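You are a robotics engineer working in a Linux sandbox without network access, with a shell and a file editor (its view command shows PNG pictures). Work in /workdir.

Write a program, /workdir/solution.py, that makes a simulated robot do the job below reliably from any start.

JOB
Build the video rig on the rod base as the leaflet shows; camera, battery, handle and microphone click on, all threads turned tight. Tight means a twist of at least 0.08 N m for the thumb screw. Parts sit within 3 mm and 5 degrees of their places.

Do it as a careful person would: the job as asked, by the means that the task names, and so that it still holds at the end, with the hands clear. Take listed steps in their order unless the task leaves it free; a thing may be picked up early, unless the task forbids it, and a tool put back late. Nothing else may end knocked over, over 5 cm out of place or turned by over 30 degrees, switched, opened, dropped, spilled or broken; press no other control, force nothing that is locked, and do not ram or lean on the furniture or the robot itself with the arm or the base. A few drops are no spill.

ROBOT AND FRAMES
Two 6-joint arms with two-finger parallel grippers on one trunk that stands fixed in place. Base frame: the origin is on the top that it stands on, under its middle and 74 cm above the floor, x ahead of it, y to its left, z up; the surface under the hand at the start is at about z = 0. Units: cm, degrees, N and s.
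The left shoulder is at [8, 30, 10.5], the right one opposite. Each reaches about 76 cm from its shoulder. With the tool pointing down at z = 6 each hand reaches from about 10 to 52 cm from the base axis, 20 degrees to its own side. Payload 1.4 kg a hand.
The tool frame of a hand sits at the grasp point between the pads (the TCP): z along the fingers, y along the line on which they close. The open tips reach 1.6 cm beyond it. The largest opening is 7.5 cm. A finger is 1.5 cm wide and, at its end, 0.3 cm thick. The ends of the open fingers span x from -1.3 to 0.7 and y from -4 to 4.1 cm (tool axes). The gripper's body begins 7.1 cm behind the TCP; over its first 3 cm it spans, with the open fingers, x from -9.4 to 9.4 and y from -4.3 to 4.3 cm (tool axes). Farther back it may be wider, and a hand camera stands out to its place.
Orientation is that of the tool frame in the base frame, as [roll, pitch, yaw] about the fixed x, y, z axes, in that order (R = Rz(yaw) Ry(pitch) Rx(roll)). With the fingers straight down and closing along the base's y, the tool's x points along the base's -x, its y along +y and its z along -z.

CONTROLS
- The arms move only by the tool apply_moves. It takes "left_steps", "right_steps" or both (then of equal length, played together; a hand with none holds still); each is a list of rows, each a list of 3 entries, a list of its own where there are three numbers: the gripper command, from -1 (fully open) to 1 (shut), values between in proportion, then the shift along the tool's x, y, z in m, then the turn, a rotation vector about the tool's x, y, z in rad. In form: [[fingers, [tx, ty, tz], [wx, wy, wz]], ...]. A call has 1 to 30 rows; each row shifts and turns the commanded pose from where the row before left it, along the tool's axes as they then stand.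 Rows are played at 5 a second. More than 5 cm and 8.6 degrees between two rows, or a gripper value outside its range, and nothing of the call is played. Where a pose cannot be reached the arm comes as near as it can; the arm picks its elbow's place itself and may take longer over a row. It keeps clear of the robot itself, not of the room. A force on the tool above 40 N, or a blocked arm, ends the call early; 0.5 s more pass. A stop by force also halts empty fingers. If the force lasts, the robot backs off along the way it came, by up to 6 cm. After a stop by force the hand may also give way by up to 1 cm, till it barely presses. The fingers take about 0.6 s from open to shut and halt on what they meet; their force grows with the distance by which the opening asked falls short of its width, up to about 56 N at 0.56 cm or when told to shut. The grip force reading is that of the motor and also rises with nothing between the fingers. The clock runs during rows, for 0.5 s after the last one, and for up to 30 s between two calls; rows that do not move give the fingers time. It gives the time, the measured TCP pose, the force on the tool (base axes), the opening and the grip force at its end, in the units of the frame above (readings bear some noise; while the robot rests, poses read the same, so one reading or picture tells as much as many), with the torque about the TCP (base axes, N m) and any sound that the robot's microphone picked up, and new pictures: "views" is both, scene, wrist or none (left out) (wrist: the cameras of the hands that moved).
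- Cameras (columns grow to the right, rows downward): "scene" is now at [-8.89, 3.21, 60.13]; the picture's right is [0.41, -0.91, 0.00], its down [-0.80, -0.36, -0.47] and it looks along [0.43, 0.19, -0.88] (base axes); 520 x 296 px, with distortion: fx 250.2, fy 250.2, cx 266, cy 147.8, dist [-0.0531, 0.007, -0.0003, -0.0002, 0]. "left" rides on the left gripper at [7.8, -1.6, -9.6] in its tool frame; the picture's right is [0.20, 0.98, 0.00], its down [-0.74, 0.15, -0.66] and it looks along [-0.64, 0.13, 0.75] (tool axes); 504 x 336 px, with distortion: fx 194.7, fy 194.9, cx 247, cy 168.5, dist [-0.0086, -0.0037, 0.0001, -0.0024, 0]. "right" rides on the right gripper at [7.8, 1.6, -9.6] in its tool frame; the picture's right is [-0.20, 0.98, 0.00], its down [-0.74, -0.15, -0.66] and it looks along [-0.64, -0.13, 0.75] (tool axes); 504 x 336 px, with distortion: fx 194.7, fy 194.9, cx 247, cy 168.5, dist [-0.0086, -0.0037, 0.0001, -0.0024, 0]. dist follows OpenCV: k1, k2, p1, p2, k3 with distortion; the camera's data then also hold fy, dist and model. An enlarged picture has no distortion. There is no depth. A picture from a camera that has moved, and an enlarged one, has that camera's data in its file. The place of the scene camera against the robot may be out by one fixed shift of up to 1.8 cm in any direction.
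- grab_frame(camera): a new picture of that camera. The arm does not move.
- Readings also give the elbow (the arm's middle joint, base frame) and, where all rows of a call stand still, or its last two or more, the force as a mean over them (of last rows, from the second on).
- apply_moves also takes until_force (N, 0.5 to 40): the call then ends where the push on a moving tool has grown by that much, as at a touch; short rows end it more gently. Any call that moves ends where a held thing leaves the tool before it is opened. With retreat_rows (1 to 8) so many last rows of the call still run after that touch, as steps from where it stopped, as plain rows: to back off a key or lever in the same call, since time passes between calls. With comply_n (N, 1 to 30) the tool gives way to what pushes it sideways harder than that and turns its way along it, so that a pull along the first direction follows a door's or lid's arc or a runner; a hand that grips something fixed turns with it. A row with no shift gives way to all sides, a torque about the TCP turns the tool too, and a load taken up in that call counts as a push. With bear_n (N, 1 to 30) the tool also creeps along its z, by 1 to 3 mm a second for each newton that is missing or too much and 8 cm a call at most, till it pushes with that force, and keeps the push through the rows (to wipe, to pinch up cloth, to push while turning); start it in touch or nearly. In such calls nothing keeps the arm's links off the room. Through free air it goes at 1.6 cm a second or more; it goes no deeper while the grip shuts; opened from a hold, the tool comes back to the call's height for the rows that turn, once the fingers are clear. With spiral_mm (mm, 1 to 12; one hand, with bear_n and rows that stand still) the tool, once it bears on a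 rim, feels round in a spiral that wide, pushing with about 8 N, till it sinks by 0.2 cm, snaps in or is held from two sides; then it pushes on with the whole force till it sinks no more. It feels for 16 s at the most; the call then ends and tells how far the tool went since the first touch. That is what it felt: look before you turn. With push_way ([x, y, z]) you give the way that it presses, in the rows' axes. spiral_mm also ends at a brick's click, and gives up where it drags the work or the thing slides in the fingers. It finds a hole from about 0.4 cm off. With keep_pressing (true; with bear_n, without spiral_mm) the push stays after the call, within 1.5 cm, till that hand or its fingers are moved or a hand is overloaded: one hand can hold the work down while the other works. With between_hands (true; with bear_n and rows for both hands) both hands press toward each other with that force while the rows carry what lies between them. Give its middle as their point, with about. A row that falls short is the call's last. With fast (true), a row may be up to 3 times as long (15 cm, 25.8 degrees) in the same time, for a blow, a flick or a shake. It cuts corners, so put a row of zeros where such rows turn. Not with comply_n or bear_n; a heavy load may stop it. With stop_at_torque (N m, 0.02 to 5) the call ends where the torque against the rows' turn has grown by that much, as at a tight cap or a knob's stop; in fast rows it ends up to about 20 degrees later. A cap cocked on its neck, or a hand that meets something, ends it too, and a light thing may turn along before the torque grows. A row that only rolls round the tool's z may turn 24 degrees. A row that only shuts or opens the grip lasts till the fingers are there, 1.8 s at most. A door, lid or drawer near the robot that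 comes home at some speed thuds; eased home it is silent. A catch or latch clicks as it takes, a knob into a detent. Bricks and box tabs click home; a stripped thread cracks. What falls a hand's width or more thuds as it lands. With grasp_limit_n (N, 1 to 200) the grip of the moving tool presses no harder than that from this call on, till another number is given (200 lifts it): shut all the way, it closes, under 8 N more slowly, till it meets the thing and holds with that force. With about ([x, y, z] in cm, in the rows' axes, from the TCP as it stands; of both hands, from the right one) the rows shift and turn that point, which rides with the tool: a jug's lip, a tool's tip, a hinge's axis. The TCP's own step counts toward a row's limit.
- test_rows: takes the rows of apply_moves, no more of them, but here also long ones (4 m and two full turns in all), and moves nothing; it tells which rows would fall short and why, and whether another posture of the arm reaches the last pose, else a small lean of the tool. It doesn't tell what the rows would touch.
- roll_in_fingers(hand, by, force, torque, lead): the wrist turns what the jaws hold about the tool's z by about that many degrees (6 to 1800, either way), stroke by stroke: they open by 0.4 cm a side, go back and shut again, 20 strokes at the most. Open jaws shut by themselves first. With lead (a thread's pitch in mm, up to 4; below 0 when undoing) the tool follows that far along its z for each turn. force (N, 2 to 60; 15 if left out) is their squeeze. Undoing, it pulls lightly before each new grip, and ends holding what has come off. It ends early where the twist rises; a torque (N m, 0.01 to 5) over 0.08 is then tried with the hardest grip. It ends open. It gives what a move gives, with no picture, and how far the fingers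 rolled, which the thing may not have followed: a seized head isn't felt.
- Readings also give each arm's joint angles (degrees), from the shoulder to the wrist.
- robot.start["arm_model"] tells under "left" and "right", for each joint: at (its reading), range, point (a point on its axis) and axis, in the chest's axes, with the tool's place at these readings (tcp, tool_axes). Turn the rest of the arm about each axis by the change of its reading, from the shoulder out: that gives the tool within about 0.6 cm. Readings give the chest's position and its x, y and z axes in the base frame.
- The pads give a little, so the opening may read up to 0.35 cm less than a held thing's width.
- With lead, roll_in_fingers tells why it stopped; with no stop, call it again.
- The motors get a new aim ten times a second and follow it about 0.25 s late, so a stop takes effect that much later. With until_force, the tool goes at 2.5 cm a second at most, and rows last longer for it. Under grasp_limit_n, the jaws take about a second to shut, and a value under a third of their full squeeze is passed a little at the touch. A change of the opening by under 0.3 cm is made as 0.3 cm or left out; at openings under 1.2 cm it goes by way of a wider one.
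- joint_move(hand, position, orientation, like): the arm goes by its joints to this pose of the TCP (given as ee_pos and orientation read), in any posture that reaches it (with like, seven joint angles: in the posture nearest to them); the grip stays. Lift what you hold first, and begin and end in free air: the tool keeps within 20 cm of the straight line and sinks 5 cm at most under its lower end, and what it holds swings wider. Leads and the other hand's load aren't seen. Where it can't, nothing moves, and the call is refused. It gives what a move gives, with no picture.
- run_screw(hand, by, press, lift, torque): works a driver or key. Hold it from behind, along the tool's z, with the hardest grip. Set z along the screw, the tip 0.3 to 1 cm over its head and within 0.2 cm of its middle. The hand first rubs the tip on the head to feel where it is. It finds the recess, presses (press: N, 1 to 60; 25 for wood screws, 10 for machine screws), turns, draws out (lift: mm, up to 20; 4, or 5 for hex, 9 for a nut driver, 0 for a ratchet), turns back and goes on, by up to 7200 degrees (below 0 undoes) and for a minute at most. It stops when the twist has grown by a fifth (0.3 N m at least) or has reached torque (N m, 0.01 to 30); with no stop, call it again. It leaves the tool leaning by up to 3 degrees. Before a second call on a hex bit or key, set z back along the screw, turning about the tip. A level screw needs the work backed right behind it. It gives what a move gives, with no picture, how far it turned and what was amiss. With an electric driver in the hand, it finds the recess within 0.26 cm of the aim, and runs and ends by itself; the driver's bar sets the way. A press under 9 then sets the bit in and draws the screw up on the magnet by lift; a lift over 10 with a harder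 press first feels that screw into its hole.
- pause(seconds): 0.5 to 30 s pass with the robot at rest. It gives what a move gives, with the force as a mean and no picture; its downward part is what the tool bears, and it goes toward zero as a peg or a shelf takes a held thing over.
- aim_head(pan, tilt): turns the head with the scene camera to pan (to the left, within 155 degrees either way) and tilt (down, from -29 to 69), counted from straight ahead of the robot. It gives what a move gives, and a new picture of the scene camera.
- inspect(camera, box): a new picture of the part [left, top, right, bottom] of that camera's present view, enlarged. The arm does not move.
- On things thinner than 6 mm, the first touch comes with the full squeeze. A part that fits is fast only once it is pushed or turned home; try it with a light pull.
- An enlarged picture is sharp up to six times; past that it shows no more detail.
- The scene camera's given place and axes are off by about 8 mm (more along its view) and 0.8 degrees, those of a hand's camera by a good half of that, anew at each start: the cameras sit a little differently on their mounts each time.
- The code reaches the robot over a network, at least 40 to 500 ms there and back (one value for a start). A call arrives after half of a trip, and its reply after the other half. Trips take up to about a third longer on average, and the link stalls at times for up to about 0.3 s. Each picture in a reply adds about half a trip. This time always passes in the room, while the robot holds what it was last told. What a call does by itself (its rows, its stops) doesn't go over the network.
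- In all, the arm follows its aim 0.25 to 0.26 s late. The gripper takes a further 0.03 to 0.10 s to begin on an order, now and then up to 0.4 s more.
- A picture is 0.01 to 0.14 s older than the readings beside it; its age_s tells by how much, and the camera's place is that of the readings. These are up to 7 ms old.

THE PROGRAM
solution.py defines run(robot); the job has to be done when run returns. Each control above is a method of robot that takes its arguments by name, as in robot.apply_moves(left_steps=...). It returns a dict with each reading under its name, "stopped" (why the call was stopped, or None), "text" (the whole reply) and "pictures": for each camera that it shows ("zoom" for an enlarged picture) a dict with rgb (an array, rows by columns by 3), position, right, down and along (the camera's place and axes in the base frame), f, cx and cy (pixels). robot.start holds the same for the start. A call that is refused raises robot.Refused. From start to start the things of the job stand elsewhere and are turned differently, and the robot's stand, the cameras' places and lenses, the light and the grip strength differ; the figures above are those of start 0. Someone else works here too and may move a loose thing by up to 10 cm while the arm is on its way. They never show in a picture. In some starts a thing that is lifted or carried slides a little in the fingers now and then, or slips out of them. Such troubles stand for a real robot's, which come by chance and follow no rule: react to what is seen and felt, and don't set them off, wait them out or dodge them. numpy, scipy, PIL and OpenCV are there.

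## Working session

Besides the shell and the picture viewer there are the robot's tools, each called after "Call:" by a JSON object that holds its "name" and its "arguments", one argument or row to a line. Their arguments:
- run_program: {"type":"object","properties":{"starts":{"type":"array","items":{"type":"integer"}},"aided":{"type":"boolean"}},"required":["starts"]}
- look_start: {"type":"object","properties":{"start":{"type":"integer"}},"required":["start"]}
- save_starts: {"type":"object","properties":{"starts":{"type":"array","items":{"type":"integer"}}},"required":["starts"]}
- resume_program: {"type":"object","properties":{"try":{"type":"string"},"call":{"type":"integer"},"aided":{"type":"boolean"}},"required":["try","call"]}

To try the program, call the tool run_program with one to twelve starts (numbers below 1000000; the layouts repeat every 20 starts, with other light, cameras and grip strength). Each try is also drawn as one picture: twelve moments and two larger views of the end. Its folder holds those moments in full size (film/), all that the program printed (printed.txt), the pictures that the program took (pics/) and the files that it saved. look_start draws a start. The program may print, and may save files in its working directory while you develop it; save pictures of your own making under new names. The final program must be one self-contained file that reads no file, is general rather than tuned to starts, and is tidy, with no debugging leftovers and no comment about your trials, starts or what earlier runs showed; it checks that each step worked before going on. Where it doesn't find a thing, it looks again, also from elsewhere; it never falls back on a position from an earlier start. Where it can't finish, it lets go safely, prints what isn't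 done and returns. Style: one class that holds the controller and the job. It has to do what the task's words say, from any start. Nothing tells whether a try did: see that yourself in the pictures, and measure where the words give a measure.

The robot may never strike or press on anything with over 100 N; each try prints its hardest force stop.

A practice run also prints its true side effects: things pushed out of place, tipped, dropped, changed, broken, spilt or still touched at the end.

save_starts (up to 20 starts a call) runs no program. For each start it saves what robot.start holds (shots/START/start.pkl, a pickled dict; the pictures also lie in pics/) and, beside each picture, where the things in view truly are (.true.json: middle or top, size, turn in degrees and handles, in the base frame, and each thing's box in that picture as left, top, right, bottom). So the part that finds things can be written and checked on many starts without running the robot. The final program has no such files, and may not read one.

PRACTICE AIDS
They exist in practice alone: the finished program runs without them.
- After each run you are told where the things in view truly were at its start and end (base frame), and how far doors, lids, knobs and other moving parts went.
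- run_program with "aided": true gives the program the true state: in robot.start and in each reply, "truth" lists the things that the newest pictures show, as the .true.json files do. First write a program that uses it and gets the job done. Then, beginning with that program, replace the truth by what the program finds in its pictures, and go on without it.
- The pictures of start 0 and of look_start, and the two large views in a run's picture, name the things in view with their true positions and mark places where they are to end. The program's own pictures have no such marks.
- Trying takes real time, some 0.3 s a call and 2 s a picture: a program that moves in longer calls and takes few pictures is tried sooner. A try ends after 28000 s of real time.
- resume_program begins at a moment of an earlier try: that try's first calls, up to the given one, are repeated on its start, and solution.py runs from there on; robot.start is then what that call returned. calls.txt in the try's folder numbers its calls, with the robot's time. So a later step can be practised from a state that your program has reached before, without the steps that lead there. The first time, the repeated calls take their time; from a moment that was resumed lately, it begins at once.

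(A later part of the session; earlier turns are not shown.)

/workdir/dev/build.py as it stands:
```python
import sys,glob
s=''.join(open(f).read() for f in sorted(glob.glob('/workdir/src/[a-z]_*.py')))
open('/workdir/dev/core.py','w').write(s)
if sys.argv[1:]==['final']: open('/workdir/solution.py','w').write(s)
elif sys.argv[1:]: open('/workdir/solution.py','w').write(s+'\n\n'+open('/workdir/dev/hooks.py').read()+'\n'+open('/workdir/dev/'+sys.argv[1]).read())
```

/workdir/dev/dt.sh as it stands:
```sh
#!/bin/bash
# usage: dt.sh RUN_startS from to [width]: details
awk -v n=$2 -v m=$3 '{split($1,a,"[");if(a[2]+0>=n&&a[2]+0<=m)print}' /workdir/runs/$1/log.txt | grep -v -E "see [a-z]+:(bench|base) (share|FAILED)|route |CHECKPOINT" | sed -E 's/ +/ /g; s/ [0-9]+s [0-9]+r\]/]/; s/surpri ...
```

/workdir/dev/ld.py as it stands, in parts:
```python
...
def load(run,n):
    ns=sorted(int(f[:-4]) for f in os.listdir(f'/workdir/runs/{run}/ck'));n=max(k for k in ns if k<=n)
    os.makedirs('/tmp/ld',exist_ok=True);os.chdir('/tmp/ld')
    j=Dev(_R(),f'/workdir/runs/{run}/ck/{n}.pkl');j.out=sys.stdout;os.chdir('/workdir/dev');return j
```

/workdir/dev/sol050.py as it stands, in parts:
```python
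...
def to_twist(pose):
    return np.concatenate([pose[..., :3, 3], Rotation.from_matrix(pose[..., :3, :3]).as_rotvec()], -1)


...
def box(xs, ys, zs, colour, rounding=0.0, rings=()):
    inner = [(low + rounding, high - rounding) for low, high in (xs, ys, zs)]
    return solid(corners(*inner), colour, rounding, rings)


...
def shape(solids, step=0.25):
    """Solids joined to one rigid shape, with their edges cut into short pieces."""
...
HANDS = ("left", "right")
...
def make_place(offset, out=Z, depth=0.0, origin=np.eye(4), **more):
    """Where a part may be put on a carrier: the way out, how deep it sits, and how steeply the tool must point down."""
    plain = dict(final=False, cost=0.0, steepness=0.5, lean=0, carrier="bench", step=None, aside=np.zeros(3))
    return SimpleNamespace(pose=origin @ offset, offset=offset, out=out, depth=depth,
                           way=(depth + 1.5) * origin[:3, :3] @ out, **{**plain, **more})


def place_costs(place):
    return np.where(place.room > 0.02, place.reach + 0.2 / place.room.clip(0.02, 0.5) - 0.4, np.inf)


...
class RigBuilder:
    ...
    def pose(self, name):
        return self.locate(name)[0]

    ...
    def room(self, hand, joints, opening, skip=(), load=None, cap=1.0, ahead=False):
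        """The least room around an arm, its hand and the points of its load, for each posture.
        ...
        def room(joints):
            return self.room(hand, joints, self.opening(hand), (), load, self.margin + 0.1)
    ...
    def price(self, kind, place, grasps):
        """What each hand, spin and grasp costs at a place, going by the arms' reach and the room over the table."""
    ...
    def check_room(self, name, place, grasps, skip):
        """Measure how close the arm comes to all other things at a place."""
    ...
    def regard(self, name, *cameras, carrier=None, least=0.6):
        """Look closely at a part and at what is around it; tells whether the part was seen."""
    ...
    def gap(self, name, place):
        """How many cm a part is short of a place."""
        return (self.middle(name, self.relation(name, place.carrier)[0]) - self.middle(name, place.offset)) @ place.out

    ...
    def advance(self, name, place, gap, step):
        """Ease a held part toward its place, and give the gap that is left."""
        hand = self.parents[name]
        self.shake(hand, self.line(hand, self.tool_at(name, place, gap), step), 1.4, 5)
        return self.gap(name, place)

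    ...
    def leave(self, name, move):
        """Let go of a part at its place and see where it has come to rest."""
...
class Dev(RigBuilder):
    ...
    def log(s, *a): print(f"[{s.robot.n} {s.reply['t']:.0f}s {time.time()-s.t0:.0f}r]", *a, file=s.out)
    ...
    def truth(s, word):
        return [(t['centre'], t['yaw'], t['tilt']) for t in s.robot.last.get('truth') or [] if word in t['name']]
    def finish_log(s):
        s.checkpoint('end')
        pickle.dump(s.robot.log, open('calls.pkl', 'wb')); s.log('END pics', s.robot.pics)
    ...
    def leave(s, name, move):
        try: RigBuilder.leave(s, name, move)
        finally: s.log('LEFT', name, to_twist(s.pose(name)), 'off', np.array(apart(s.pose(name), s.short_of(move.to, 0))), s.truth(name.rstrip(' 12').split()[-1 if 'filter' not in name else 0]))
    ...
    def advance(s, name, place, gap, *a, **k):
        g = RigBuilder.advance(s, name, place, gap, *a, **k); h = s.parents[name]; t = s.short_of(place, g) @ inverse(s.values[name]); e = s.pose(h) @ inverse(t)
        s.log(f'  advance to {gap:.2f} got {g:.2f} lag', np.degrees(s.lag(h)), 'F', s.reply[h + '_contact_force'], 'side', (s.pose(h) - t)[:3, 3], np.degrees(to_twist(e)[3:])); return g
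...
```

```bash
cd /workdir/dev; ls ../runs/050_start33/ck | sort -n | awk '$1+0>655 && $1+0<680' | tr '\n' ' '; cat > x6.py <<'EOF'
def run(robot):
    import traceback
    j=Dev(robot,'/workdir/runs/050_start33/ck/668.pkl')
    try:
        with contextlib.redirect_stdout(j.out):
            place=j.entered['hood'].to
            for aim in (-0.27,-0.5,-0.8,-1.1):
                j.advance('hood',place,aim,0.4); j.regard('hood','left','scene'); j.log('TRUTH',j.gap('hood',place),j.truth('hood'),j.truth('rod'))
            j.leave('hood',j.entered['hood'])
    except BaseException: j.log('CRASH', traceback.format_exc()[-900:])
    finally: j.finish_log()
EOF
python3 build.py x6.py
```

```text
656.pkl 660.pkl 661.pkl 662.pkl 663.pkl 664.pkl 665.pkl 668.pkl 671.pkl 672.pkl 673.pkl 674.pkl 678.pkl 679.pkl 
```

Call:
{"name": "resume_program", "arguments": {
  "try": "050_start33",
  "call": 668,
  "aided": true
}}

```text
start 33: the program ran to its end; ended at 1753 s after 19 calls; force stops 0; side effects: none; picture: runs/051_start33/film.png
truly, at the start (base frame, cm): rig rod middle [33.6, 40.0, 2.3], turned -90.0 degrees; rig rod middle [44.3, 46.9, 1.5], turned 180.0 degrees; lens support middle [28.5, 21.7, 2.8], turned -125.0 degrees; matte box hood middle [22.0, 43.1, 6.1], turned -104.0 degrees; orange filter slide middle [43.0, 22.8, 5.8], turned -90.0 degrees; green filter slide middle [43.0, 17.2, 5.8], turned -90.0 degrees; thumb screw middle [44.0, 0.8, 1.7], turned -87.0 degrees; thumb screw middle [36.0, 23.3, 1.8], turned 151.0 degrees; box camera middle [22.9, -20.6, 3.6], turned 175.0 degrees; block battery middle [45.1, -24.7, 2.8], turned -167.0 degrees; top handle middle [36.3, -33.9, 1.9], turned -12.0 degrees; rig microphone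 middle [45.5, -12.6, 2.3], turned -29.0 degrees; white lead middle [42.0, -38.0, 0.3]; green lead middle [42.0, -41.5, 0.3]; yellow lead middle [42.0, -45.0, 0.3]; white plug middle [25.0, -38.0, 0.6], turned -90.0 degrees
truly, at the end (base frame, cm): rig rod middle [33.0, 12.5, 2.9], turned 90.0 degrees; rig rod middle [27.0, 12.5, 2.9], turned 90.0 degrees; lens support middle [30.0, 13.4, 3.6], turned -90.0 degrees; matte box hood middle [30.1, 18.8, 6.8], turned -90.0 degrees; orange filter slide middle [43.0, 22.8, 5.8], turned -90.0 degrees; green filter slide middle [43.0, 17.2, 5.8], turned -90.0 degrees; thumb screw middle [27.0, 9.4, 5.2], turned -117.0 degrees; box camera middle [30.0, 6.7, 8.1], turned -90.0 degrees; block battery middle [45.1, -24.8, 2.8], turned -167.0 degrees; top handle middle [36.3, -34.0, 1.9], turned -11.0 degrees; rig microphone middle [45.5, -12.6, 2.3], turned -28.0 degrees; video rig work board middle [35.5, 8.5, 1.5], turned -90.0 degrees; rod base middle [30.0, 2.0, 2.8], turned -90.0 degrees; video rig leaflet middle [64.7, 10.2, 13.3], turned -91.0 degrees; blue plug middle [25.0, 56.0, 0.6], turned -90.0 degrees; blue lead middle [42.0, 56.0, 0.3]
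```

```bash
cd /workdir/dev; grep "advance\|TRUTH\|LEFT\|CRASH" ../runs/051_start33/log.txt | cut -c1-260; cat ../src/e_move.py
```

```text
[669 1733s 15r]   advance to -0.27 got -0.04 lag [-0.04  0.09  0.2  -0.51  0.34 -0.16] F [-1.9, 1.1, -0.9] side [-0.07 -0.04  0.11] [0.44 0.08 0.04]
[671 1733s 17r] TRUTH -0.009548016379796893 [([30.1, 18.8, 6.9], -90.0, 1)] [([33.0, 12.5, 3.0], 90.0, 18), ([27.0, 12.5, 2.9], 90.0, 1), ([30.0, 2.0, 2.8], -90.0, 0)]
[672 1737s 23r]   advance to -0.50 got -0.01 lag [-0.29  0.16  0.16 -0.6   0.5  -0.37] F [0.5, 0.0, -0.7] side [-0.04 -0.05  0.12] [0.67 0.07 0.25]
[674 1737s 25r] TRUTH -0.03095582881626664 [([30.1, 18.8, 6.9], -90.0, 1)] [([33.0, 12.5, 3.0], 89.0, 18), ([27.0, 12.5, 2.9], 89.0, 1), ([30.0, 2.0, 2.8], -90.0, 0)]
[675 1740s 31r]   advance to -0.80 got -0.15 lag [-0.32  0.2   0.21 -0.87  0.79 -0.42] F [-0.5, 0.5, -0.5] side [-0.08 -0.08  0.15] [1.01 0.11 0.34]
[677 1740s 33r] TRUTH -0.10813178217791015 [([30.1, 18.8, 6.9], -90.0, 1)] [([33.0, 12.5, 3.0], 89.0, 18), ([27.0, 12.5, 3.0], 90.0, 1), ([30.0, 2.0, 2.8], -90.0, 0)]
[678 1744s 39r]   advance to -1.10 got -0.16 lag [-0.33  0.53  0.17 -1.07  1.47 -0.56] F [-1.8, 2.7, 0.5] side [-0.09 -0.13  0.29] [ 1.58 -0.26  0.45]
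[680 1744s 41r] TRUTH -0.14023557363261435 [([30.0, 18.7, 7.0], -90.0, 2)] [([33.0, 12.5, 3.0], 90.0, 18), ([27.0, 12.5, 3.0], 90.0, 1), ([30.0, 2.0, 2.8], -90.0, 0)]
[687 1752s 53r] LEFT hood [ 0.08 13.61  1.65 -0.02  0.   -0.  ] off [0.05 0.74] [([30.1, 18.8, 6.8], -90.0, 1)]

    # ------------------------------------------------------------ moving

    def obstacles(self, skip=()):
        fixed = [(self.stand, self.values["stand"]), (self.keep_out, np.eye(4)), (self.furniture, np.eye(4))]
        return fixed + [(kind.model, self.pose(name)) for name, kind in self.parts.items() if name not in skip]

    def room(self, hand, joints, opening, skip=(), load=None, cap=1.0, ahead=False):
        """The least room around an arm, its hand and the points of its load, for each posture.

        When planning ahead, the other arm counts as parked.
        """
        arm, arm_radii, tools = arm_balls(hand, joints)
        arm, tools = carry(self.values["stand"], arm), self.values["stand"] @ tools @ self.values[hand]
        middles, radii = hand_balls(hand, opening)
        points, radii = carry(tools, middles), radii + 0.12 * np.minimum(radii, 3)
        if load is not None:
            points, radii = np.concatenate([points, carry(tools, load)], 1), np.r_[radii, np.zeros(len(load))]
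        coarse = (radii > 1) | (np.arange(len(radii)) % 8 == 0)
        between = np.linalg.norm(points[:, coarse, None] - arm[:, None, :10], axis=3)
        least = (between - radii[coarse, None] - arm_radii[:10]).min((1, 2)) - 0.6
        points = np.concatenate([points, arm[:, 3:]], 1)
        radii = np.broadcast_to(np.r_[radii, arm_radii[3:] + 0.3], points.shape[:2])
        room = np.minimum(points[..., 2] - radii - floor_height(points) - self.headroom, cap)
        others, other_radii = self.balls(other_hand(hand), parked(other_hand(hand)) if ahead else None)
        other_radii = other_radii + 0.7 * (other_radii > 3.5)
        near = cdist(points.reshape(-1, 3), others[other_radii > 3]).min(1).reshape(room.shape) < (14 if ahead else 20)
        room[near] = np.minimum(room[near], (cdist(points[near], others) - other_radii).min(1) - radii[near])
        for model, pose in self.obstacles(skip if ahead else [*skip, self.held(hand)]):
            near = np.sum((points - carry(pose, model.middle[None])[0]) ** 2, 2) < (model.radius + radii + cap) ** 2
            room[near] = np.minimum(room[near], gaps(model, carry(inverse(pose), points[near]), radii[near], cap))
        return np.minimum(room.min(1), least)

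    def load(self, hand):
        name = self.held(hand)
        return None if name is None else carry(self.values[name], self.parts[name].hull)

    def route(self, hand, goal):
        """Postures that lead to a goal clear of everything; away from both ends the room has to widen."""
        ends, load, burden = np.array([self.joints(hand), goal]), self.load(hand), self.burden(hand)
        end_tools = skeleton(hand, ends)[2]
        lifted = np.vstack([solve_arm(hand, shifted(end_tools @ frame(-back * Z), up * Z))
                            for back, up in ((0, 3), (2.5, 0), (5, 0), (9, 0), (0, 7), (4, 4), (0, 12))]).clip(LOWER, UPPER)

        def room(joints):
            return self.room(hand, joints, self.opening(hand), (), load, self.margin + 0.1)
        allowed = np.minimum(0.7 * room(ends), room(ends) - 0.05)
        least_leeway = min(leeway_under(hand, ends, *burden).min(), -5) - 1
        for widening, count, scatter in ((0.12, 250, 0.2), (0.05, 400, 0.35), (0.02, 600, 0.5)):
            def free(joints):
                distance, angle = apart(skeleton(hand, joints)[2][:, None], end_tools)
                wanted = np.minimum((allowed + widening * (distance + angle / 8)).min(1), self.margin)
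                return (room(joints) >= wanted) & (leeway_under(hand, joints, *burden) > least_leeway)
            blend, height = self.rng.uniform(-0.15, 1.15, (count, 1)).clip(0, 1), self.rng.uniform(0, 1.2, (count, 1))
            nodes = ends[0] + blend * (ends[1] - ends[0])
            nodes = np.vstack([nodes + height * (raised(nodes) - nodes), np.repeat(lifted, count // 50, 0)])
            nodes = np.vstack([lifted, raised(ends), nodes + scatter * self.rng.standard_normal(nodes.shape)]).clip(LOWER, UPPER)
            path = shortest_way(np.vstack([ends, nodes[free(nodes)]]), free)
            if path is not None:
                return path
        raise RuntimeError(f"no clear way for the {hand} arm")

    def rows(self, hand, path, lags):
        """Rows that aim the motors by some lags beyond true postures, and the motors' last aim."""
        motors, burden = path - self.values[hand + " arm"], self.burden(hand)
        aims = (motors - sag(hand, motors, *burden) - torques(hand, motors, *burden) / STIFFNESS
                + lags + BACKLASH * np.clip(2 * lags / FRICTION_LAG, -1, 1)).clip(LOWER - RESERVE, UPPER + RESERVE)
        tools = skeleton(hand, np.vstack([self.aims[hand], aims]))[2]
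        steps = to_twist(inverse(tools[:-1]) @ tools[1:])
        return [[self.grip[hand], (step[:3] / 100).tolist(), step[3:].tolist()] for step in steps], aims[-1]

    def play(self, orders, **options):
        """Play each hand's rows and keep track of the motors' aims; tells whether a twist ended them."""
        steps = {hand + "_steps": rows for hand, (rows, _) in orders.items()}
        reply = self.note(self.robot.apply_moves(**steps, **options))
        stopped = reply["stopped"] or "out of reach" in reply["text"] and "a row fell short"
        for hand, (_, aim) in orders.items():
            self.aims[hand] = self.motors[hand] if stopped else aim
        if stopped and "torque grew" not in stopped:
            raise RuntimeError(f"a move was stopped: {stopped}")
        return bool(stopped)

    def relax(self, *hands, beyond=0.0):
        """Take the aims back to where the arms are, so that they carry their burdens and no longer push."""
        most = max(np.abs(self.lag(hand)).sum() for hand in hands)
        shares = np.linspace(1, 0, min(int(most / 0.04) + 3, 31))[1:, None]
        if most > beyond:
            self.play({hand: self.rows(hand, self.joints(hand) + 0 * shares, shares * self.lag(hand)) for hand in hands})

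    def assume_lag(self, hand, lags):
        self.aims[hand] = self.aims[hand] + lags - self.lag(hand)

    def drive(self, hand, path):
        """Go through postures in free air, where each joint that runs trails by its friction."""
        self.relax(hand, beyond=0.06)
        for piece in np.array_split(path, -(-len(path) // 29)):
            before, anchor, lags = self.motors[hand], self.joints(hand), [self.lag(hand).clip(-FRICTION_LAG, FRICTION_LAG)]
            piece = np.vstack([(anchor + piece[0]) / 2, piece])
            for joints in piece:
                moving = np.abs(joints - anchor) > np.radians(0.03)
                lags.append(np.where(moving, np.sign(joints - anchor) * FRICTION_LAG, lags[-1]))
                anchor = np.where(moving, joints, anchor)
            self.play({hand: self.rows(hand, piece, np.array(lags[1:]))})
            if self.held(hand) and self.opening(hand) < EMPTY:
                raise RuntimeError(f"the {self.held(hand)} has slipped out of the fingers")
            off = apart(*skeleton(hand, np.array([piece[-1], self.joints(hand)]))[2])[0]
            if off > 0.7 and np.linalg.norm(self.reply[hand + "_contact_force"]) > 10 + self.burden(hand)[1]:
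                raise RuntimeError(f"the {hand} hand has met something")
            ran = np.abs(self.motors[hand] - before) > np.radians(0.15)
            self.assume_lag(hand, np.where(ran, lags[-1], self.lag(hand).clip(-1.5 * FRICTION_LAG, 1.5 * FRICTION_LAG)))
            if off > 4:
                raise RuntimeError(f"the {hand} arm did not follow")

    def shake(self, hand, path, strength=2.5, fading=9):
        """Go through postures with a tremble that frees the joints of friction and fades at the end."""
        self.relax(hand, beyond=0.06)
        points, axes, tool = skeleton(hand, path[-1])
        signs = np.array(list(itertools.product((1, -1), repeat=6))) * FRICTION_LAG
        pattern = signs[np.linalg.norm(signs @ np.cross(axes, tool[:3, 3] + 2 * tool[:3, 2] - points), axis=1)[:32].argmin()]
        path = np.vstack([path] + fading * [path[-1]])
        left = np.arange(len(path))[::-1]
        lags = strength * np.outer(np.minimum(left / fading, 1) * (-1) ** left, pattern)
        for piece in np.array_split(np.arange(len(path)), -(-len(path) // 30)):
            self.play({hand: self.rows(hand, path[piece], lags[piece])})

    def glide(self, hand, postures):
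        """Go through postures by the joints, easing in and out of each leg."""
        path = []
        for a, b in zip(postures, postures[1:]):
            tools = skeleton(hand, np.linspace(a, b, 21))[2]
            distance, angle = apart(tools[:-1], tools[1:])
            shares = np.linspace(0, 1, int(20 * 1.5 * max(distance.max() / 4, angle.max() / 7)) + 3)[1:, None]
            path += list(a + (3 * shares ** 2 - 2 * shares ** 3) * (b - a))
        self.drive(hand, np.array(path))

    def travel(self, hand, joints):
        """Go to a posture through free air, with the other arm out of the way."""
        self.park(other_hand(hand))
        self.glide(hand, self.route(hand, joints))

    def idle(self, hand):
        """Whether a hand is empty but still out over the work."""
        return self.held(hand) is None and np.abs(self.joints(hand) - parked(hand)).max() > 0.2

    def park(self, *hands):
        for hand in filter(self.idle, hands):
            self.glide(hand, self.route(hand, parked(hand)))

    def line(self, hand, tool, step, lean=0.0):
        """Postures along the straight way to a pose of the tool."""
        now = self.pose(hand)
        distance, angle = apart(now, tool)
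        shares = np.sin(np.linspace(0, np.pi / 2, int(1.5 * max(distance, angle / 4) / step) + 3)[1:, None])
        path = self.joints_for(hand, now @ from_twist(shares * to_twist(inverse(now) @ tool)), lean)
        if leeway(path).min() < -4:
            raise RuntimeError(f"out of the {hand} arm's reach")
        return path

    def slide(self, hand, tool, step=0.8, lean=0.0):
        self.drive(hand, self.line(hand, tool, step, lean))

    def within_reach(self, hand, tool, lean):
        return self.values["stand"] @ skeleton(hand, self.joints_for(hand, tool, lean))[2] @ self.values[hand]

    def settle(self, hand, tool, tolerance, points=np.zeros((1, 3)), loose=np.zeros(3)):
        """Shake the arm in free air till these points of the tool are in place, less exactly along one way."""
        if max(np.divide(apart(self.pose(hand), tool), (1.5, 3))) > 1:
            self.slide(hand, tool)
        for attempt in range(5):
            self.shake(hand, self.joints_for(hand, tool[None]))
            self.assume_lag(hand, 0.4 * self.lag(hand).clip(-FRICTION_LAG, FRICTION_LAG))
            errors = carry(self.pose(hand), points) - carry(tool, points)
            if np.linalg.norm(errors - 0.7 * np.outer(errors @ loose, loose), axis=1).max() < tolerance + 0.015 * attempt:
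                break

    def set_fingers(self, hand, opening, **options):
        self.grip[hand] = float(np.clip(1 - 2 * opening / WIDEST, -1, 1))
        self.play({hand: ([[self.grip[hand], [0, 0, 0], [0, 0, 0]]], self.aims[hand])}, **options)

    def obscured(self, hand, point, eyes):
        """Which lines of sight to a point the other arm or a thing blocks."""
        spots = (point + np.linspace(0.08, 0.8, 14)[:, None, None] * (eyes - point)).reshape(-1, 3)
        middles, radii = self.balls(other_hand(hand))
        room = [gaps(model, carry(inverse(pose), spots), np.zeros(len(spots)), 1) for model, pose in self.obstacles()
                if np.linalg.norm(carry(pose, model.middle[None]) - point) > 1]
        return (np.min(room + [(cdist(spots, middles) - radii).min(1)], 0).reshape(14, -1) < 0.3).any(0)

    def peer(self, hand, point, reach, used, across=np.zeros(3)):
        """Bring a hand's camera to a new posture that sees a point from this far, best at right angles to some way."""
        self.park(other_hand(hand))
        yaw, lean, side = np.radians(corners(np.arange(-180, 180, 15), np.arange(-45, 76, 15), (-45, -25, 0, 25, 45))).T
        tools = frame(axes=turn(2, yaw) @ turn(1, np.pi - lean) @ turn(0, side))
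        mount = self.values[hand + " camera"]
        gaze = unit(mount[:3, 2] - 0.3 * mount[:3, 1])
        tools[:, :3, 3] = point - tools[:, :3, :3] @ (mount[:3, 3] + reach * gaze)
        joints = self.joints_for(hand, tools)
        gazes, joints = tools[leeway(joints) > 3, :3, :3] @ gaze, joints[leeway(joints) > 3]
        if not len(joints):
            return False
        costs = 4 * np.linalg.norm(gazes + Z, axis=1) + 10 * np.abs(gazes @ across) + 8 * self.obscured(hand, point, point - reach * gazes)
        costs += 0.3 * np.linalg.norm(joints - self.joints(hand), axis=1)
        for other in used:
            costs += 6 * np.exp(-np.linalg.norm(joints - other, axis=1))
        for index in np.argsort(costs):
            if self.room(hand, joints[index:index + 1], self.opening(hand), (), self.load(hand), 5.0) > self.margin + 0.5:
                self.travel(hand, joints[index])
                used.append(joints[index])
                return True
        return False

    def calibrate(self, hand):
        """Learn the arm's errors from looks at the rod base in different postures."""
        used, seen = [], 0
        for point, reach in (((2, 6), 30), ((0, 0), 25), ((6, 8), 23), ((0, -3), 23), ((0, 5), 22), ((3, 3), 28), ((5, 0), 26), ((0, 0), 32)):
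            if not self.peer(hand, np.r_[point, 5] + 3 * SIDE[hand] * Y, reach, used):
                continue
            view = self.take(hand)
            if self.observe(view, "bench", 0.55, 1 if seen else 4):
                seen += 1
                self.observe(view, hand, 0.6, 2)
                self.learn_board(view)
                if seen == 5:
                    return
        if seen < 2:
            raise RuntimeError(f"the {hand} hand's camera did not find the rod base")
```

```bash
cd /workdir/dev; grep -A4 "TROUBLE BUG" ../runs/050_start31/log.txt | cut -c1-250; ./dt.sh 050_start31 300 345 200 | grep -v "resync\|settle\|see .*bench\|see .*:base" | head -70
```

```text
    raise ValueError(
        "Shape of array too small to calculate a numerical gradient, "
        "at least (edge_order + 1) elements are required.")
ValueError: Shape of array too small to calculate a numerical gradient, at least (edge_order + 1) elements are required.
[300] play left 30 {'stop_at_torque': 0.1} lag [0.1 -0.4 0.51 -0.35 -0.3 0.37] F [-1.5, 2.8, 0.5] w 1.8 []
[301] play left 1 {} lag [0.11 -0.34 0.51 -0.41 -0.3 0.28] F [0.3, 0.0, 0.2] w 3.0 []
[302] see left:scr 2 share 1.03 n 68 sur 0.2 moved 0.04cm 0.1deg colour 0.92
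[305] play left 1 {'grasp_limit_n': 20} lag [-0.06 -0.19 0.1 0.16 -0.14 -0.02] F [2.5, -0.4, 1.2] w 1.8 []
[306] play left 30 {'stop_at_torque': 0.1} lag [0.12 -0.15 0.23 0.07 0.13 0.55] F [1.0, -2.0, 1.6] w 1.8 []
[307] play left 1 {} lag [0.03 -0.18 0.27 -0.05 0.03 0.25] F [0.9, -1.6, 0.1] w 3.0 []
[308] see left:scr 2 share 1.03 n 69 sur 0.3 moved 0.05cm 0.2deg colour 0.91
[311] play left 1 {'grasp_limit_n': 20} lag [-0.21 -0.26 0.28 -0.05 -0.02 0.37] F [1.1, 0.5, 2.0] w 1.8 []
[312] play left 30 {'stop_at_torque': 0.1} lag [0.3 -0.62 1.04 -0.86 -0.39 0.97] F [1.3, -3.9, 0.3] w 1.8 []
[313] play left 1 {} lag [0.3 -0.6 0.94 -0.78 -0.39 0.51] F [1.1, -1.8, 1.4] w 3.0 []
[314] see left:scr 2 share 0.99 n 67 sur 0.5 moved 0.05cm 0.4deg colour 0.94
[318] play left 1 {'grasp_limit_n': 20} lag [-0.03 -0.04 -0.11 0.39 -0.11 0.06] F [0.9, 0.2, -0.1] w 1.8 []
[319] play left 30 {'stop_at_torque': 0.1} lag [0.03 -0.24 0.47 -0.22 -0.47 1.05] F [-1.1, -0.7, 1.2] w 1.8 []
[320] play left 1 {} lag [0.08 -0.01 0.21 0.02 -0.28 0.16] F [0.6, -0.6, -0.3] w 2.98 []
[321] see left:scr 2 share 1.00 n 68 sur 0.2 moved 0.02cm 0.2deg colour 0.90
[326] play left 1 {'grasp_limit_n': 200} lag [0.01 0.01 -0.01 0. -0. 0.01] F [1.1, -0.2, 0.2] w 2.98 []
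[328] play left 1 {'grasp_limit_n': 20} lag [0.36 0.31 -0.62 1.24 -0.1 -0.22] F [0.2, 0.4, 0.8] w 1.8 []
[328] RECOVER False
[330] play left 1 {} lag [-0.11 0.37 -0.57 0.57 -0.03 -0.31] F [-0.2, -0.5, -0.7] w 2.8 []
[338] see right:scr 2 share 1.02 n 61 sur 0.9 moved 0.12cm 1.1deg colour 0.53
[338] see scene:scr 2 share 1.01 n 68 sur 1.1 moved 0.12cm 1.1deg colour 0.93
[339] see right:scr 2 share 1.03 n 60 sur 0.0 moved 0.01cm 0.1deg colour 0.55
[339] VERIFY scr 2 True [3.04 7.4 5.17 0. -0. -0.] error 0.07 [([33.0, -0.6, 5.2], 44.0, 0), ([41.0, -3.2, 1.7], -163.0, 90)]
[340] play left 1 {} lag [0.27 0.19 -0.18 -0.28 -0.13 -0.12] F [0.3, -0.1, -0.8] w 2.8 []
```

```bash
cd /workdir/dev; ./dt.sh 050_start27 365 470 170 | grep  "PLAN\|PICK\|PUT\|LEFT\|TROUBLE\|VERIFY\|RECOVER\|identify\|FORGET\|DONE" | head -70; cat ../src/f_plan.py
```

```text
[374] LEFT scr 2 [3. 7.38 5.2 0.01 0.02 -0.] off [0.04 1.48] [([55.5, -1.6, 0.9], -178.0, 90), ([33.0, -10.6, 5.2], 120.0, 0)]
[374] DONE far scr scr 2 error 0.30 [([55.5, -1.6, 0.9], -178.0, 90), ([33.0, -10.6, 5.2], 120.0, 0)]
[378] PLAN scr 1 0.7s FAIL
[383] VERIFY scr 1 True [25.48 16.4 0.88 1.19 1.22 -1.19] [([55.5, -1.6, 0.9], -178.0, 90), ([33.0, -10.6, 5.2], 120.0, 0)]
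[383] PLAN scr 1 0.5s FAIL
[383] PLAN scr 1 9.1s 29>lH r0:12.0
[383] PLAN scr 1 11.0s 29>rH lS30 r0:7.1
[383] PLAN green filter 0.2s FAIL
[383] PLAN green filter 0.2s FAIL
[383] PLAN orange filter 0.2s FAIL
[383] TROUBLE no way to bring the near scr to its place ['fit', 'fit', 'fetch']
[383] RECOVER False
[390] PLAN scr 1 0.5s FAIL
[395] VERIFY scr 1 True [25.47 16.4 0.89 1.18 1.22 -1.19] [([55.5, -1.6, 0.9], -178.0, 90), ([33.0, -10.6, 5.2], 120.0, 0)]
[395] PLAN scr 1 0.5s FAIL
[395] PLAN scr 1 8.4s 29>lH r0:11.6
[395] PLAN scr 1 7.0s 29>rH lS30 r0:6.7
[395] PLAN green filter 0.2s FAIL
[395] PLAN green filter 0.2s FAIL
[395] PLAN orange filter 0.1s FAIL
[395] TROUBLE no way to bring the near scr to its place ['fit', 'fit', 'fetch']
[395] RECOVER True
[402] PLAN scr 1 0.6s FAIL
[407] VERIFY scr 1 True [25.5 16.41 0.87 1.19 1.23 -1.19] [([55.5, -1.6, 0.9], -178.0, 90), ([33.0, -10.6, 5.2], 120.0, 0)]
[407] PLAN scr 1 0.5s FAIL
[407] PLAN scr 1 17.3s 29>lH r0:11.9
[407] PLAN scr 1 13.7s 29>rH lS30 r0:7.0
[407] PLAN green filter 0.2s FAIL
[407] PLAN green filter 0.2s FAIL
[407] PLAN orange filter 0.2s FAIL
[407] TROUBLE no way to bring the near scr to its place ['fit', 'fit', 'fetch']
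[407] RECOVER False
[414] PLAN scr 1 0.7s FAIL
[419] VERIFY scr 1 True [25.41 16.42 0.99 1.21 1.26 -1.16] [([55.5, -1.6, 0.9], -178.0, 90), ([33.0, -10.6, 5.2], 120.0, 0)]
[419] PLAN scr 1 10.6s 24>lH r0:10.2
[419] PICK scr 1 left w 0.46 grasp [-1.12 -0.3 -1.6] [0.89 0.24 0.38]
[438] PLAN scr 1 0.4s 25>lH r0:2.7
[441] PICK scr 1 right w 1.9 grasp [0. 0. 1.85] [0. 0. -1.]
[458] PLAN scr 1 0.3s 64>r0:0.2
[458] PUT scr 1 right near scr [-3.02 7.38 5.19 -0.01 0. -0.]

    # ------------------------------------------------------------ planning

    def price(self, kind, place, grasps):
        """What each hand, spin and grasp costs at a place, going by the arms' reach and the room over the table."""
        tools = place.pose @ kind.spins[:, None] @ grasps.poses
        place.reach, place.room = np.full((2, 2) + tools.shape[:2], np.inf)
        place.checked = False
        for side, hand in enumerate(HANDS):
            spins, which = np.nonzero(tools[..., 2, 2] < place.steepness)
            left = np.full(len(spins), np.inf)
            for back, way, lean in ((0, 0, place.lean), (APPROACH, 0, 2 * place.lean), (0, 1, 2 * place.lean)):
                at = shifted(tools[spins, which] @ frame(-back * Z), way * place.way)
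                middles = carry(inverse(grasps.poses[which]), kind.model.middle[None])[:, 0]
                left = np.minimum(left, leeway_under(hand, self.joints_for(hand, at, lean), middles, 0 if back else kind.weight))
                spins, which, left = spins[left > 0], which[left > 0], left[left > 0]
            short = -leeway(self.joints_for(hand, tools[spins, which])).clip(max=0)
            middles, radii = hand_balls(hand, kind.opening(grasps.widths[which]))
            points = carry(tools[spins, which], middles)
            place.room[side, spins, which] = np.min(points[..., 2] - radii - floor_height(points), 1, initial=0.5)
            place.reach[side, spins, which] = 3 / (left + 3) + 0.5 * (1 + tools[spins, which, 2, 2]) + 0.15 * short + place.cost

    def check_room(self, name, place, grasps, skip):
        """Measure how close the arm comes to all other things at a place."""
        place.checked = True
        for side, hand in enumerate(HANDS):
            spins, which = np.nonzero(np.isfinite(place_costs(place)[side]))
            for first in range(0, len(spins), 60):
                some = spins[first:first + 60], which[first:first + 60]
                tools, widths = place.pose @ self.parts[name].spins[some[0]] @ grasps.poses[some[1]], grasps.widths[some[1]]
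                poses = [tools @ frame(-back * APPROACH * Z) for back in (0, 0.4, 1)]
                poses += [shifted(tools, share * place.way) for share in (0.5, 1)]
                openings = np.concatenate(3 * [self.parts[name].opening(widths)] + 2 * [widths])
                room = self.room(hand, self.joints_for(hand, np.vstack(poses), 2 * place.lean), openings, [name, *skip], None, 0.5, True)
                place.room[side][some] = room.reshape(5, -1).min(0)

    def crowding(self, kind, pose, obstacles, cap):
        """The room between a part at a pose and each obstacle, up to a cap."""
        points = carry(pose, kind.hull)
        return np.array([gaps(model, carry(inverse(at), points), np.zeros(len(points)), cap).min()
                         if np.linalg.norm(carry(at, model.middle[None]) - points[0]) < model.radius + 2 * kind.model.radius + cap
                         else cap for model, at in obstacles])

    def free_places(self, name, final=False):
        """Places on the board and the table, away from the rig, to set a part down; at worst the way it is held."""
        kind, obstacles = self.parts[name], self.obstacles([name]) + [(self.building_room, self.pose("base"))]
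        spots = corners(np.arange(-17, 19, 1.5), np.arange(-33, 47, 1.5), 0)
        radius = min(kind.model.radius, 4.5)
        spots = spots[floor_height(spots, 0.6 * radius + 1) == floor_height(spots, -0.6 * radius - 1)]
        room = np.min([gaps(model, carry(inverse(pose), spots + 1.5 * Z), np.zeros(len(spots)), 12) for model, pose in obstacles], 0)
        if final:
            room[np.linalg.norm(spots - self.pose(name)[:3, 3], axis=1) < 8] = 0
        rests, places = [(down, kind.unsteady * (down @ Z < -0.9)) for down in kind.rests], []
        if self.parents[name] in HANDS:
            rests.append((self.values[name][2, :3], 12.0))
        while room.max() > radius + 1 and len(places) < 300:
            spot = spots[room.argmax()]
            room[np.linalg.norm(spots - spot, axis=1) < 8] = 0
            for (down, cost), yaw in itertools.product(rests, np.radians(np.arange(0, 360, 30))):
                axes = turn(2, yaw) @ Rotation.align_vectors([-Z], [down])[0].as_matrix()
                position = (spot - axes @ kind.model.middle) * [1, 1, 0] + (floor_height(spot) - lowest(kind.model, axes)) * Z
                points = carry(frame(position, axes), kind.hull)
                low = points[points[:, 2] < floor_height(spot) + 1.1]
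                level = all((floor_height(low, rim) == floor_height(spot)).all() for rim in (0.7, -0.7))
                if level and self.crowding(kind, frame(position, axes), obstacles, 1.5).min() >= 1.5:
                    places.append(make_place(frame(position, axes), final=final, cost=cost + 1.5 * (floor_height(spot) == 0)))
        return places

    def seats(self, name):
        """The part's holders that are free."""
        return [make_place(seat, Z, SEAT_DEPTHS[PARTS[name]]) for seat in SEATS.get(PARTS[name], [])
                if PARTS[name] in SEAT_DEPTHS and self.crowding(self.parts[name], seat, self.obstacles([name])[3:], 0.5).min(initial=1) >= 0.5]

    def plan(self, name, goals, skip=()):
        """The cheapest moves that bring a part to one of its goals, with a new grasp on the way where needed."""
        kind, holder = self.parts[name], self.parents[name]
        grasps = SimpleNamespace(poses=kind.grasps, widths=kind.widths, costs=kind.costs + self.mishaps.get(name, 0), pairs={})
        if holder in HANDS:
            grasps.poses = np.vstack([kind.grasps, inverse(self.values[name])[None]])
            grasps.widths, grasps.costs = np.r_[kind.widths, self.opening(holder)], np.r_[grasps.costs, 9]
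        start = make_place(self.pose(name), Z, 2.0, lean=8)
        self.price(kind, start, grasps)
        if holder in HANDS:
            start.reach[:], start.room[:], start.checked = np.inf, 0.5, True
            start.reach[HANDS.index(holder), 0, -1] = -9
        places, best = [start], None
        for more in (lambda: goals + self.seats(name), lambda: self.free_places(name)):
            for place in more():
                self.price(kind, place, grasps)
                places.append(place)
            best = self.cheapest(name, places, grasps, skip)
            if best and best[-1].total < REGRASP * (min(len(best), 2) + 2) or np.isinf(place_costs(start)).all():
                break
        return best

    def cheapest(self, name, places, grasps, skip):
        """The best chain of moves from the first place to a final one; room is checked only where it leads.

        The graph's nodes are the places and then the holds: each grasp in the left hand, then in the right.
        """
        spins, count, size = self.parts[name].spins, len(places), len(grasps.poses)
        final = np.flatnonzero([place.final for place in places])
        costs = np.array([place_costs(place).min(1).ravel() for place in places])
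        taking = np.tile(grasps.costs, 2) + REGRASP
        while len(final):
            at, hold = np.nonzero(np.isfinite(costs))
            back = at > 0
            graph = csr_matrix((np.r_[costs[at, hold] + taking[hold], costs[at, hold][back]],
                                (np.r_[at, count + hold[back]], np.r_[count + hold, at[back]])), (count + 2 * size,) * 2)
            so_far, before = dijkstra(graph, indices=0, return_predecessors=True)
            to_go, after, _ = dijkstra(graph.T, indices=final, return_predecessors=True, min_only=True)
            passing = self.best_handover(name, grasps, so_far[count:], (to_go[count:] + taking), to_go[0])
            if passing is None and np.isinf(to_go[0]):
                break
            chain = [0] if passing is None else [count + passing.giving, count + passing.taking]
            while before[chain[0]] >= 0:
                chain.insert(0, before[chain[0]])
            while after[chain[-1]] >= 0:
                chain.append(after[chain[-1]])
            unchecked = [node for node in chain if node < count and not places[node].checked]
            for node in unchecked:
                self.check_room(name, places[node], grasps, skip)
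                costs[node] = place_costs(places[node]).min(1).ravel()
            if unchecked:
                continue
            moves = []
            for origin, hold, end in zip(chain, chain[1:], chain[2:]):
                if hold >= count:
                    side, which = divmod(hold - count, size)
                    spin = [spins[place_costs(places[node])[side, :, which].argmin()] if node < count else passing.spin
                            for node in (origin, end)]
                    moves.append(SimpleNamespace(hand=HANDS[side], which=which, grasp=spin[0] @ grasps.poses[which],
                                                 width=grasps.widths[which], to=places[end] if end < count else None,
                                                 turn=spin[1] @ inverse(spin[0]), total=passing.total if passing else to_go[0]))
            return moves
        return None

    def best_handover(self, name, grasps, so_far, to_go, bound):
        """The cheapest way to pass a part from hand to hand, if it beats a bound."""
        spins, radius, size = self.parts[name].spins, self.model(name).radius, len(grasps.poses)
        spins = spins[::max(1, len(spins) // 8)]
        offers = []
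        for side in (0, 1):
            gives, takes = (first * size + np.argsort(costs[first * size:][:size])[:120]
                            for first, costs in ((side, so_far), (1 - side, to_go)))
            give, take, spin = (grid.ravel() for grid in np.meshgrid(gives, takes, np.arange(len(spins))))
            facing_each_other = np.einsum("ni,nij,nj->n", grasps.poses[give % size, :3, 2], spins[spin, :3, :3],
                                          grasps.poses[take % size, :3, 2])
            least = so_far[give] + to_go[take] + HANDOVER + 2 * self.fumbles.count(name) + 1.5 * (facing_each_other + 0.5).clip(0)
            offers.append(np.c_[least, give, take, spin][(facing_each_other < 0.5) & (least < bound)])
        offers, best = np.vstack(offers), None
        for least, *key in offers[np.argsort(offers[:, 0])[:6000]]:
            if least > bound - 0.3:
                break
            give, take, spin = key = tuple(map(int, key))
            giver, a, b = HANDS[give // size], grasps.poses[give % size], spins[spin] @ grasps.poses[take % size]
            if key not in grasps.pairs:
                widths = grasps.widths[[give % size, take % size]]
                grasps.pairs[key] = [room_between(giver, (a, b), widths, self.parts[name].opening(widths)), None]
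            room = grasps.pairs[key][0]
            total = least + 0.5 / min(room, 0.8) - 0.625 if room > np.clip(0.12 * radius, 0.25, 0.6) else np.inf
            if total < bound and grasps.pairs[key][1] is None:
                grasps.pairs[key][1] = self.meeting(name, giver, a, b) is not None
            if total < bound and grasps.pairs[key][1]:
                bound, best = total, SimpleNamespace(giving=give, taking=take, spin=spins[spin], total=total)
        return best

    def meeting(self, name, giver, giving, taking):
        """The giver's posture in which the other hand best comes at a part, given both grasps."""
        kind, hands = self.parts[name], (giver, other_hand(giver))
        rng, backs = np.random.default_rng(0), frame(-np.outer((0, APPROACH, 2.2 * APPROACH), Z))
        low, high = carry(self.values["stand"], np.array([(17, -18, 15), (45, 18, 33)]))

        def reachable(middles, axes, least):
            poses, left = frame(middles - axes @ kind.model.middle, axes), np.full(len(axes), np.inf)
            for (back, weight), (hand, grasp) in itertools.product(zip(backs[::-1], (0, 0, kind.weight)), zip(hands, (giving, taking))):
                joints = self.joints_for(hand, poses @ grasp @ back)
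                left = np.minimum(left, leeway_under(hand, joints, self.middle(name, inverse(grasp)), weight))
                poses, left = poses[left > least], left[left > least]
            return poses, left
        poses, left = reachable(rng.uniform(low, high, (8000, 3)), Rotation.random(8000, rng).as_matrix(), -8)
        if 0 < len(poses) and np.sum(left > 3) < 40:
            poses = np.resize(poses[np.argsort(-left)[:40]], (2000, 4, 4))
            poses, left = reachable((carry(poses, kind.model.middle[None])[:, 0] + rng.normal(0, 5, (2000, 3))).clip(low, high),
                                    poses[:, :3, :3] @ Rotation.from_rotvec(rng.normal(0, 0.15, (2000, 3))).as_matrix(), 3)
        poses, left = poses[left > 3], left[left > 3]
        costs = 20 / (left + 5) + 0.04 * carry(poses, kind.model.middle[None])[:, 0, 2]
        costs += sum(2 * (np.abs(self.joints_for(hand, poses @ grasp)[:, 0]) - 0.9).clip(0) for hand, grasp in zip(hands, (giving, taking)))
        for pose in poses[np.argsort(costs)[:25]]:
            joints = [self.joints_for(hand, pose @ grasp @ backs) for hand, grasp in zip(hands, (giving, taking))]
            if room_between_arms(hands, joints) > 2 and all(
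                    self.room(hand, at, WIDEST, [name], carry(inverse(grasp), kind.hull), 3.5, True).min() >= 3.5
                    for hand, at, grasp in zip(hands, joints, (giving, taking))):
                return joints[0][0]
        return None

    def in_the_way(self, name, goal):
        """The loose parts that a part would run into on its way to a goal."""
        others = [other for other in self.loose() if other != name]
        room = [self.crowding(self.parts[name], shifted(goal.pose, share * goal.way),
                              [(self.model(other), self.pose(other)) for other in others], 1.0) for share in (0, 0.5, 1.1)]
        return [other for other, least in zip(others, np.min(room, 0)) if least < 0.6]

    def neighbours(self, name, goal):
        """The loose parts that are near a part or its goal, the nearest first."""
        others = [other for other in self.loose() if other != name]
        room = np.min([self.crowding(self.parts[name], pose, [(self.model(other), self.pose(other)) for other in others], 10)
                       for pose in (self.pose(name), goal.pose, shifted(goal.pose, goal.way))], 0)
        return [others[index] for index in np.argsort(room) if room[index] < 10]
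```

```bash
cd /workdir/dev; cat ld.py; cat > t53.py <<'EOF'
from ld import *
import sys
j=load('050_start27',383)
name='thumb screw 1';kind=j.parts[name]
print(to_twist(j.pose(name)),j.pose(name)[:3,2], j.keep_out.solids[0].points.round(1))
grasps=SimpleNamespace(poses=kind.grasps,widths=kind.widths,costs=kind.costs,pairs={})
start=make_place(j.pose(name),Z,2.0,lean=8);j.price(kind,start,grasps)
r0=start.room.copy()
print('reachable',np.isfinite(start.reach).sum((1,2)),'over floor',(np.isfinite(place_costs(start))).sum((1,2)))
import copy
def best(skip=(),ko=True):
    s=copy.deepcopy(start);k=j.keep_out
    if not ko: j.keep_out=shape([box((100,101),(0,1),(0,1),'white')],5)
    j.check_room(name,s,grasps,skip);j.keep_out=k
    r=np.where(np.isfinite(place_costs(start)),s.room,-9)
    out=[]
    for side in (0,1):
        for f in np.argsort(-r[side].ravel())[:3]:
            sp,w=divmod(f,r.shape[2]);T=j.pose(name)@kind.spins[sp]@kind.grasps[w]
            out.append((HANDS[side],round(r[side,sp,w],2),kind.widths[w],T[:3,2].round(2),T[:3,0].round(2)))
    for o in out: print('   ',*o)
print('all');best();print('no keep-out');best((),False);print('no green');best(['green filter']);print('no orange');best(['orange filter'])
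EOF
python3 t53.py; ls ../runs/050_start27/pics | awk -F_ '$1>=379 && $1<=383' | grep png
```

```text
# load a checkpoint offline: j=load('049_start13',613)
import sys,os,pickle
_src=open('/workdir/dev/core.py').read()+'\n'+open('/workdir/dev/hooks.py').read()
exec(compile(_src,'sol','exec'))
class _R:
    class Refused(Exception): pass
    start=pickle.load(open('/workdir/shots/4/start.pkl','rb'))
def load(run,n):
    ns=sorted(int(f[:-4]) for f in os.listdir(f'/workdir/runs/{run}/ck'));n=max(k for k in ns if k<=n)
    os.makedirs('/tmp/ld',exist_ok=True);os.chdir('/tmp/ld')
    j=Dev(_R(),f'/workdir/runs/{run}/ck/{n}.pkl');j.out=sys.stdout;os.chdir('/workdir/dev');return j
[25.48 16.4   0.88  1.19  1.22 -1.19] [ 0.02 -1.    0.01] [[ 25.1 -20.3   0.7]
 [ 40.1 -20.9  26.7]
 [ 26.6  22.3   0.7]
 [ 41.7  21.7  26.7]
 [ 25.1 -20.3   0. ]
 [ 40.1 -20.9   0. ]
 [ 26.6  22.3   0. ]
 [ 41.7  21.7   0. ]]
reachable [660 739] over floor [ 7 20]
all
    left -0.12 0.46 [ 0.25 -0.38 -0.89] [ 0.08  0.92 -0.38]
    left -0.12 0.46 [ 0.25 -0.38 -0.89] [ 0.08  0.92 -0.38]
    left -0.32 0.46 [ 0.5   0.01 -0.87] [-0.02  1.   -0.01]
    right -0.5 0.46 [ 0.5   0.01 -0.87] [ 0.02 -1.    0.01]
    right -0.5 0.46 [ 0.5   0.01 -0.87] [ 0.02 -1.    0.01]
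    right -0.63 0.46 [ 0.49  0.14 -0.86] [ 0.09 -0.99 -0.11]
no keep-out
    left 0.11 0.46 [ 0.25 -0.38 -0.89] [ 0.08  0.92 -0.38]
    left 0.11 0.46 [ 0.25 -0.38 -0.89] [ 0.08  0.92 -0.38]
    left -0.32 0.46 [ 0.5   0.01 -0.87] [-0.02  1.   -0.01]
    right 0.43 1.9 [-0.01  0.49 -0.87] [-0.02  0.87  0.49]
    right 0.43 1.9 [-0.01  0.49 -0.87] [-0.02  0.87  0.49]
    right 0.21 1.9 [-0.01  0.38 -0.93] [-0.02  0.93  0.38]
no green
    left 0.07 0.46 [ 0.5   0.01 -0.87] [-0.02  1.   -0.01]
    left 0.07 0.46 [ 0.5   0.01 -0.87] [-0.02  1.   -0.01]
    left 0.02 0.46 [ 0.5  -0.12 -0.86] [ 0.04  0.99 -0.12]
    right 0.25 2.7 [ 0.5   0.01 -0.87] [-0.87 -0.02 -0.5 ]
    right -0.5 0.46 [ 0.5   0.01 -0.87] [ 0.02 -1.    0.01]
    right -0.5 0.46 [ 0.5   0.01 -0.87] [ 0.02 -1.    0.01]
no orange
    left -0.12 0.46 [ 0.25 -0.38 -0.89] [ 0.08  0.92 -0.38]
    left -0.12 0.46 [ 0.25 -0.38 -0.89] [ 0.08  0.92 -0.38]
    left -0.32 0.46 [ 0.5   0.01 -0.87] [-0.02  1.   -0.01]
    right 0.08 0.46 [ 0.5   0.01 -0.87] [ 0.02 -1.    0.01]
    right 0.08 0.46 [ 0.5   0.01 -0.87] [ 0.02 -1.    0.01]
    right -0.15 0.46 [ 0.49  0.14 -0.86] [ 0.09 -0.99 -0.11]
379_zoom.png
```

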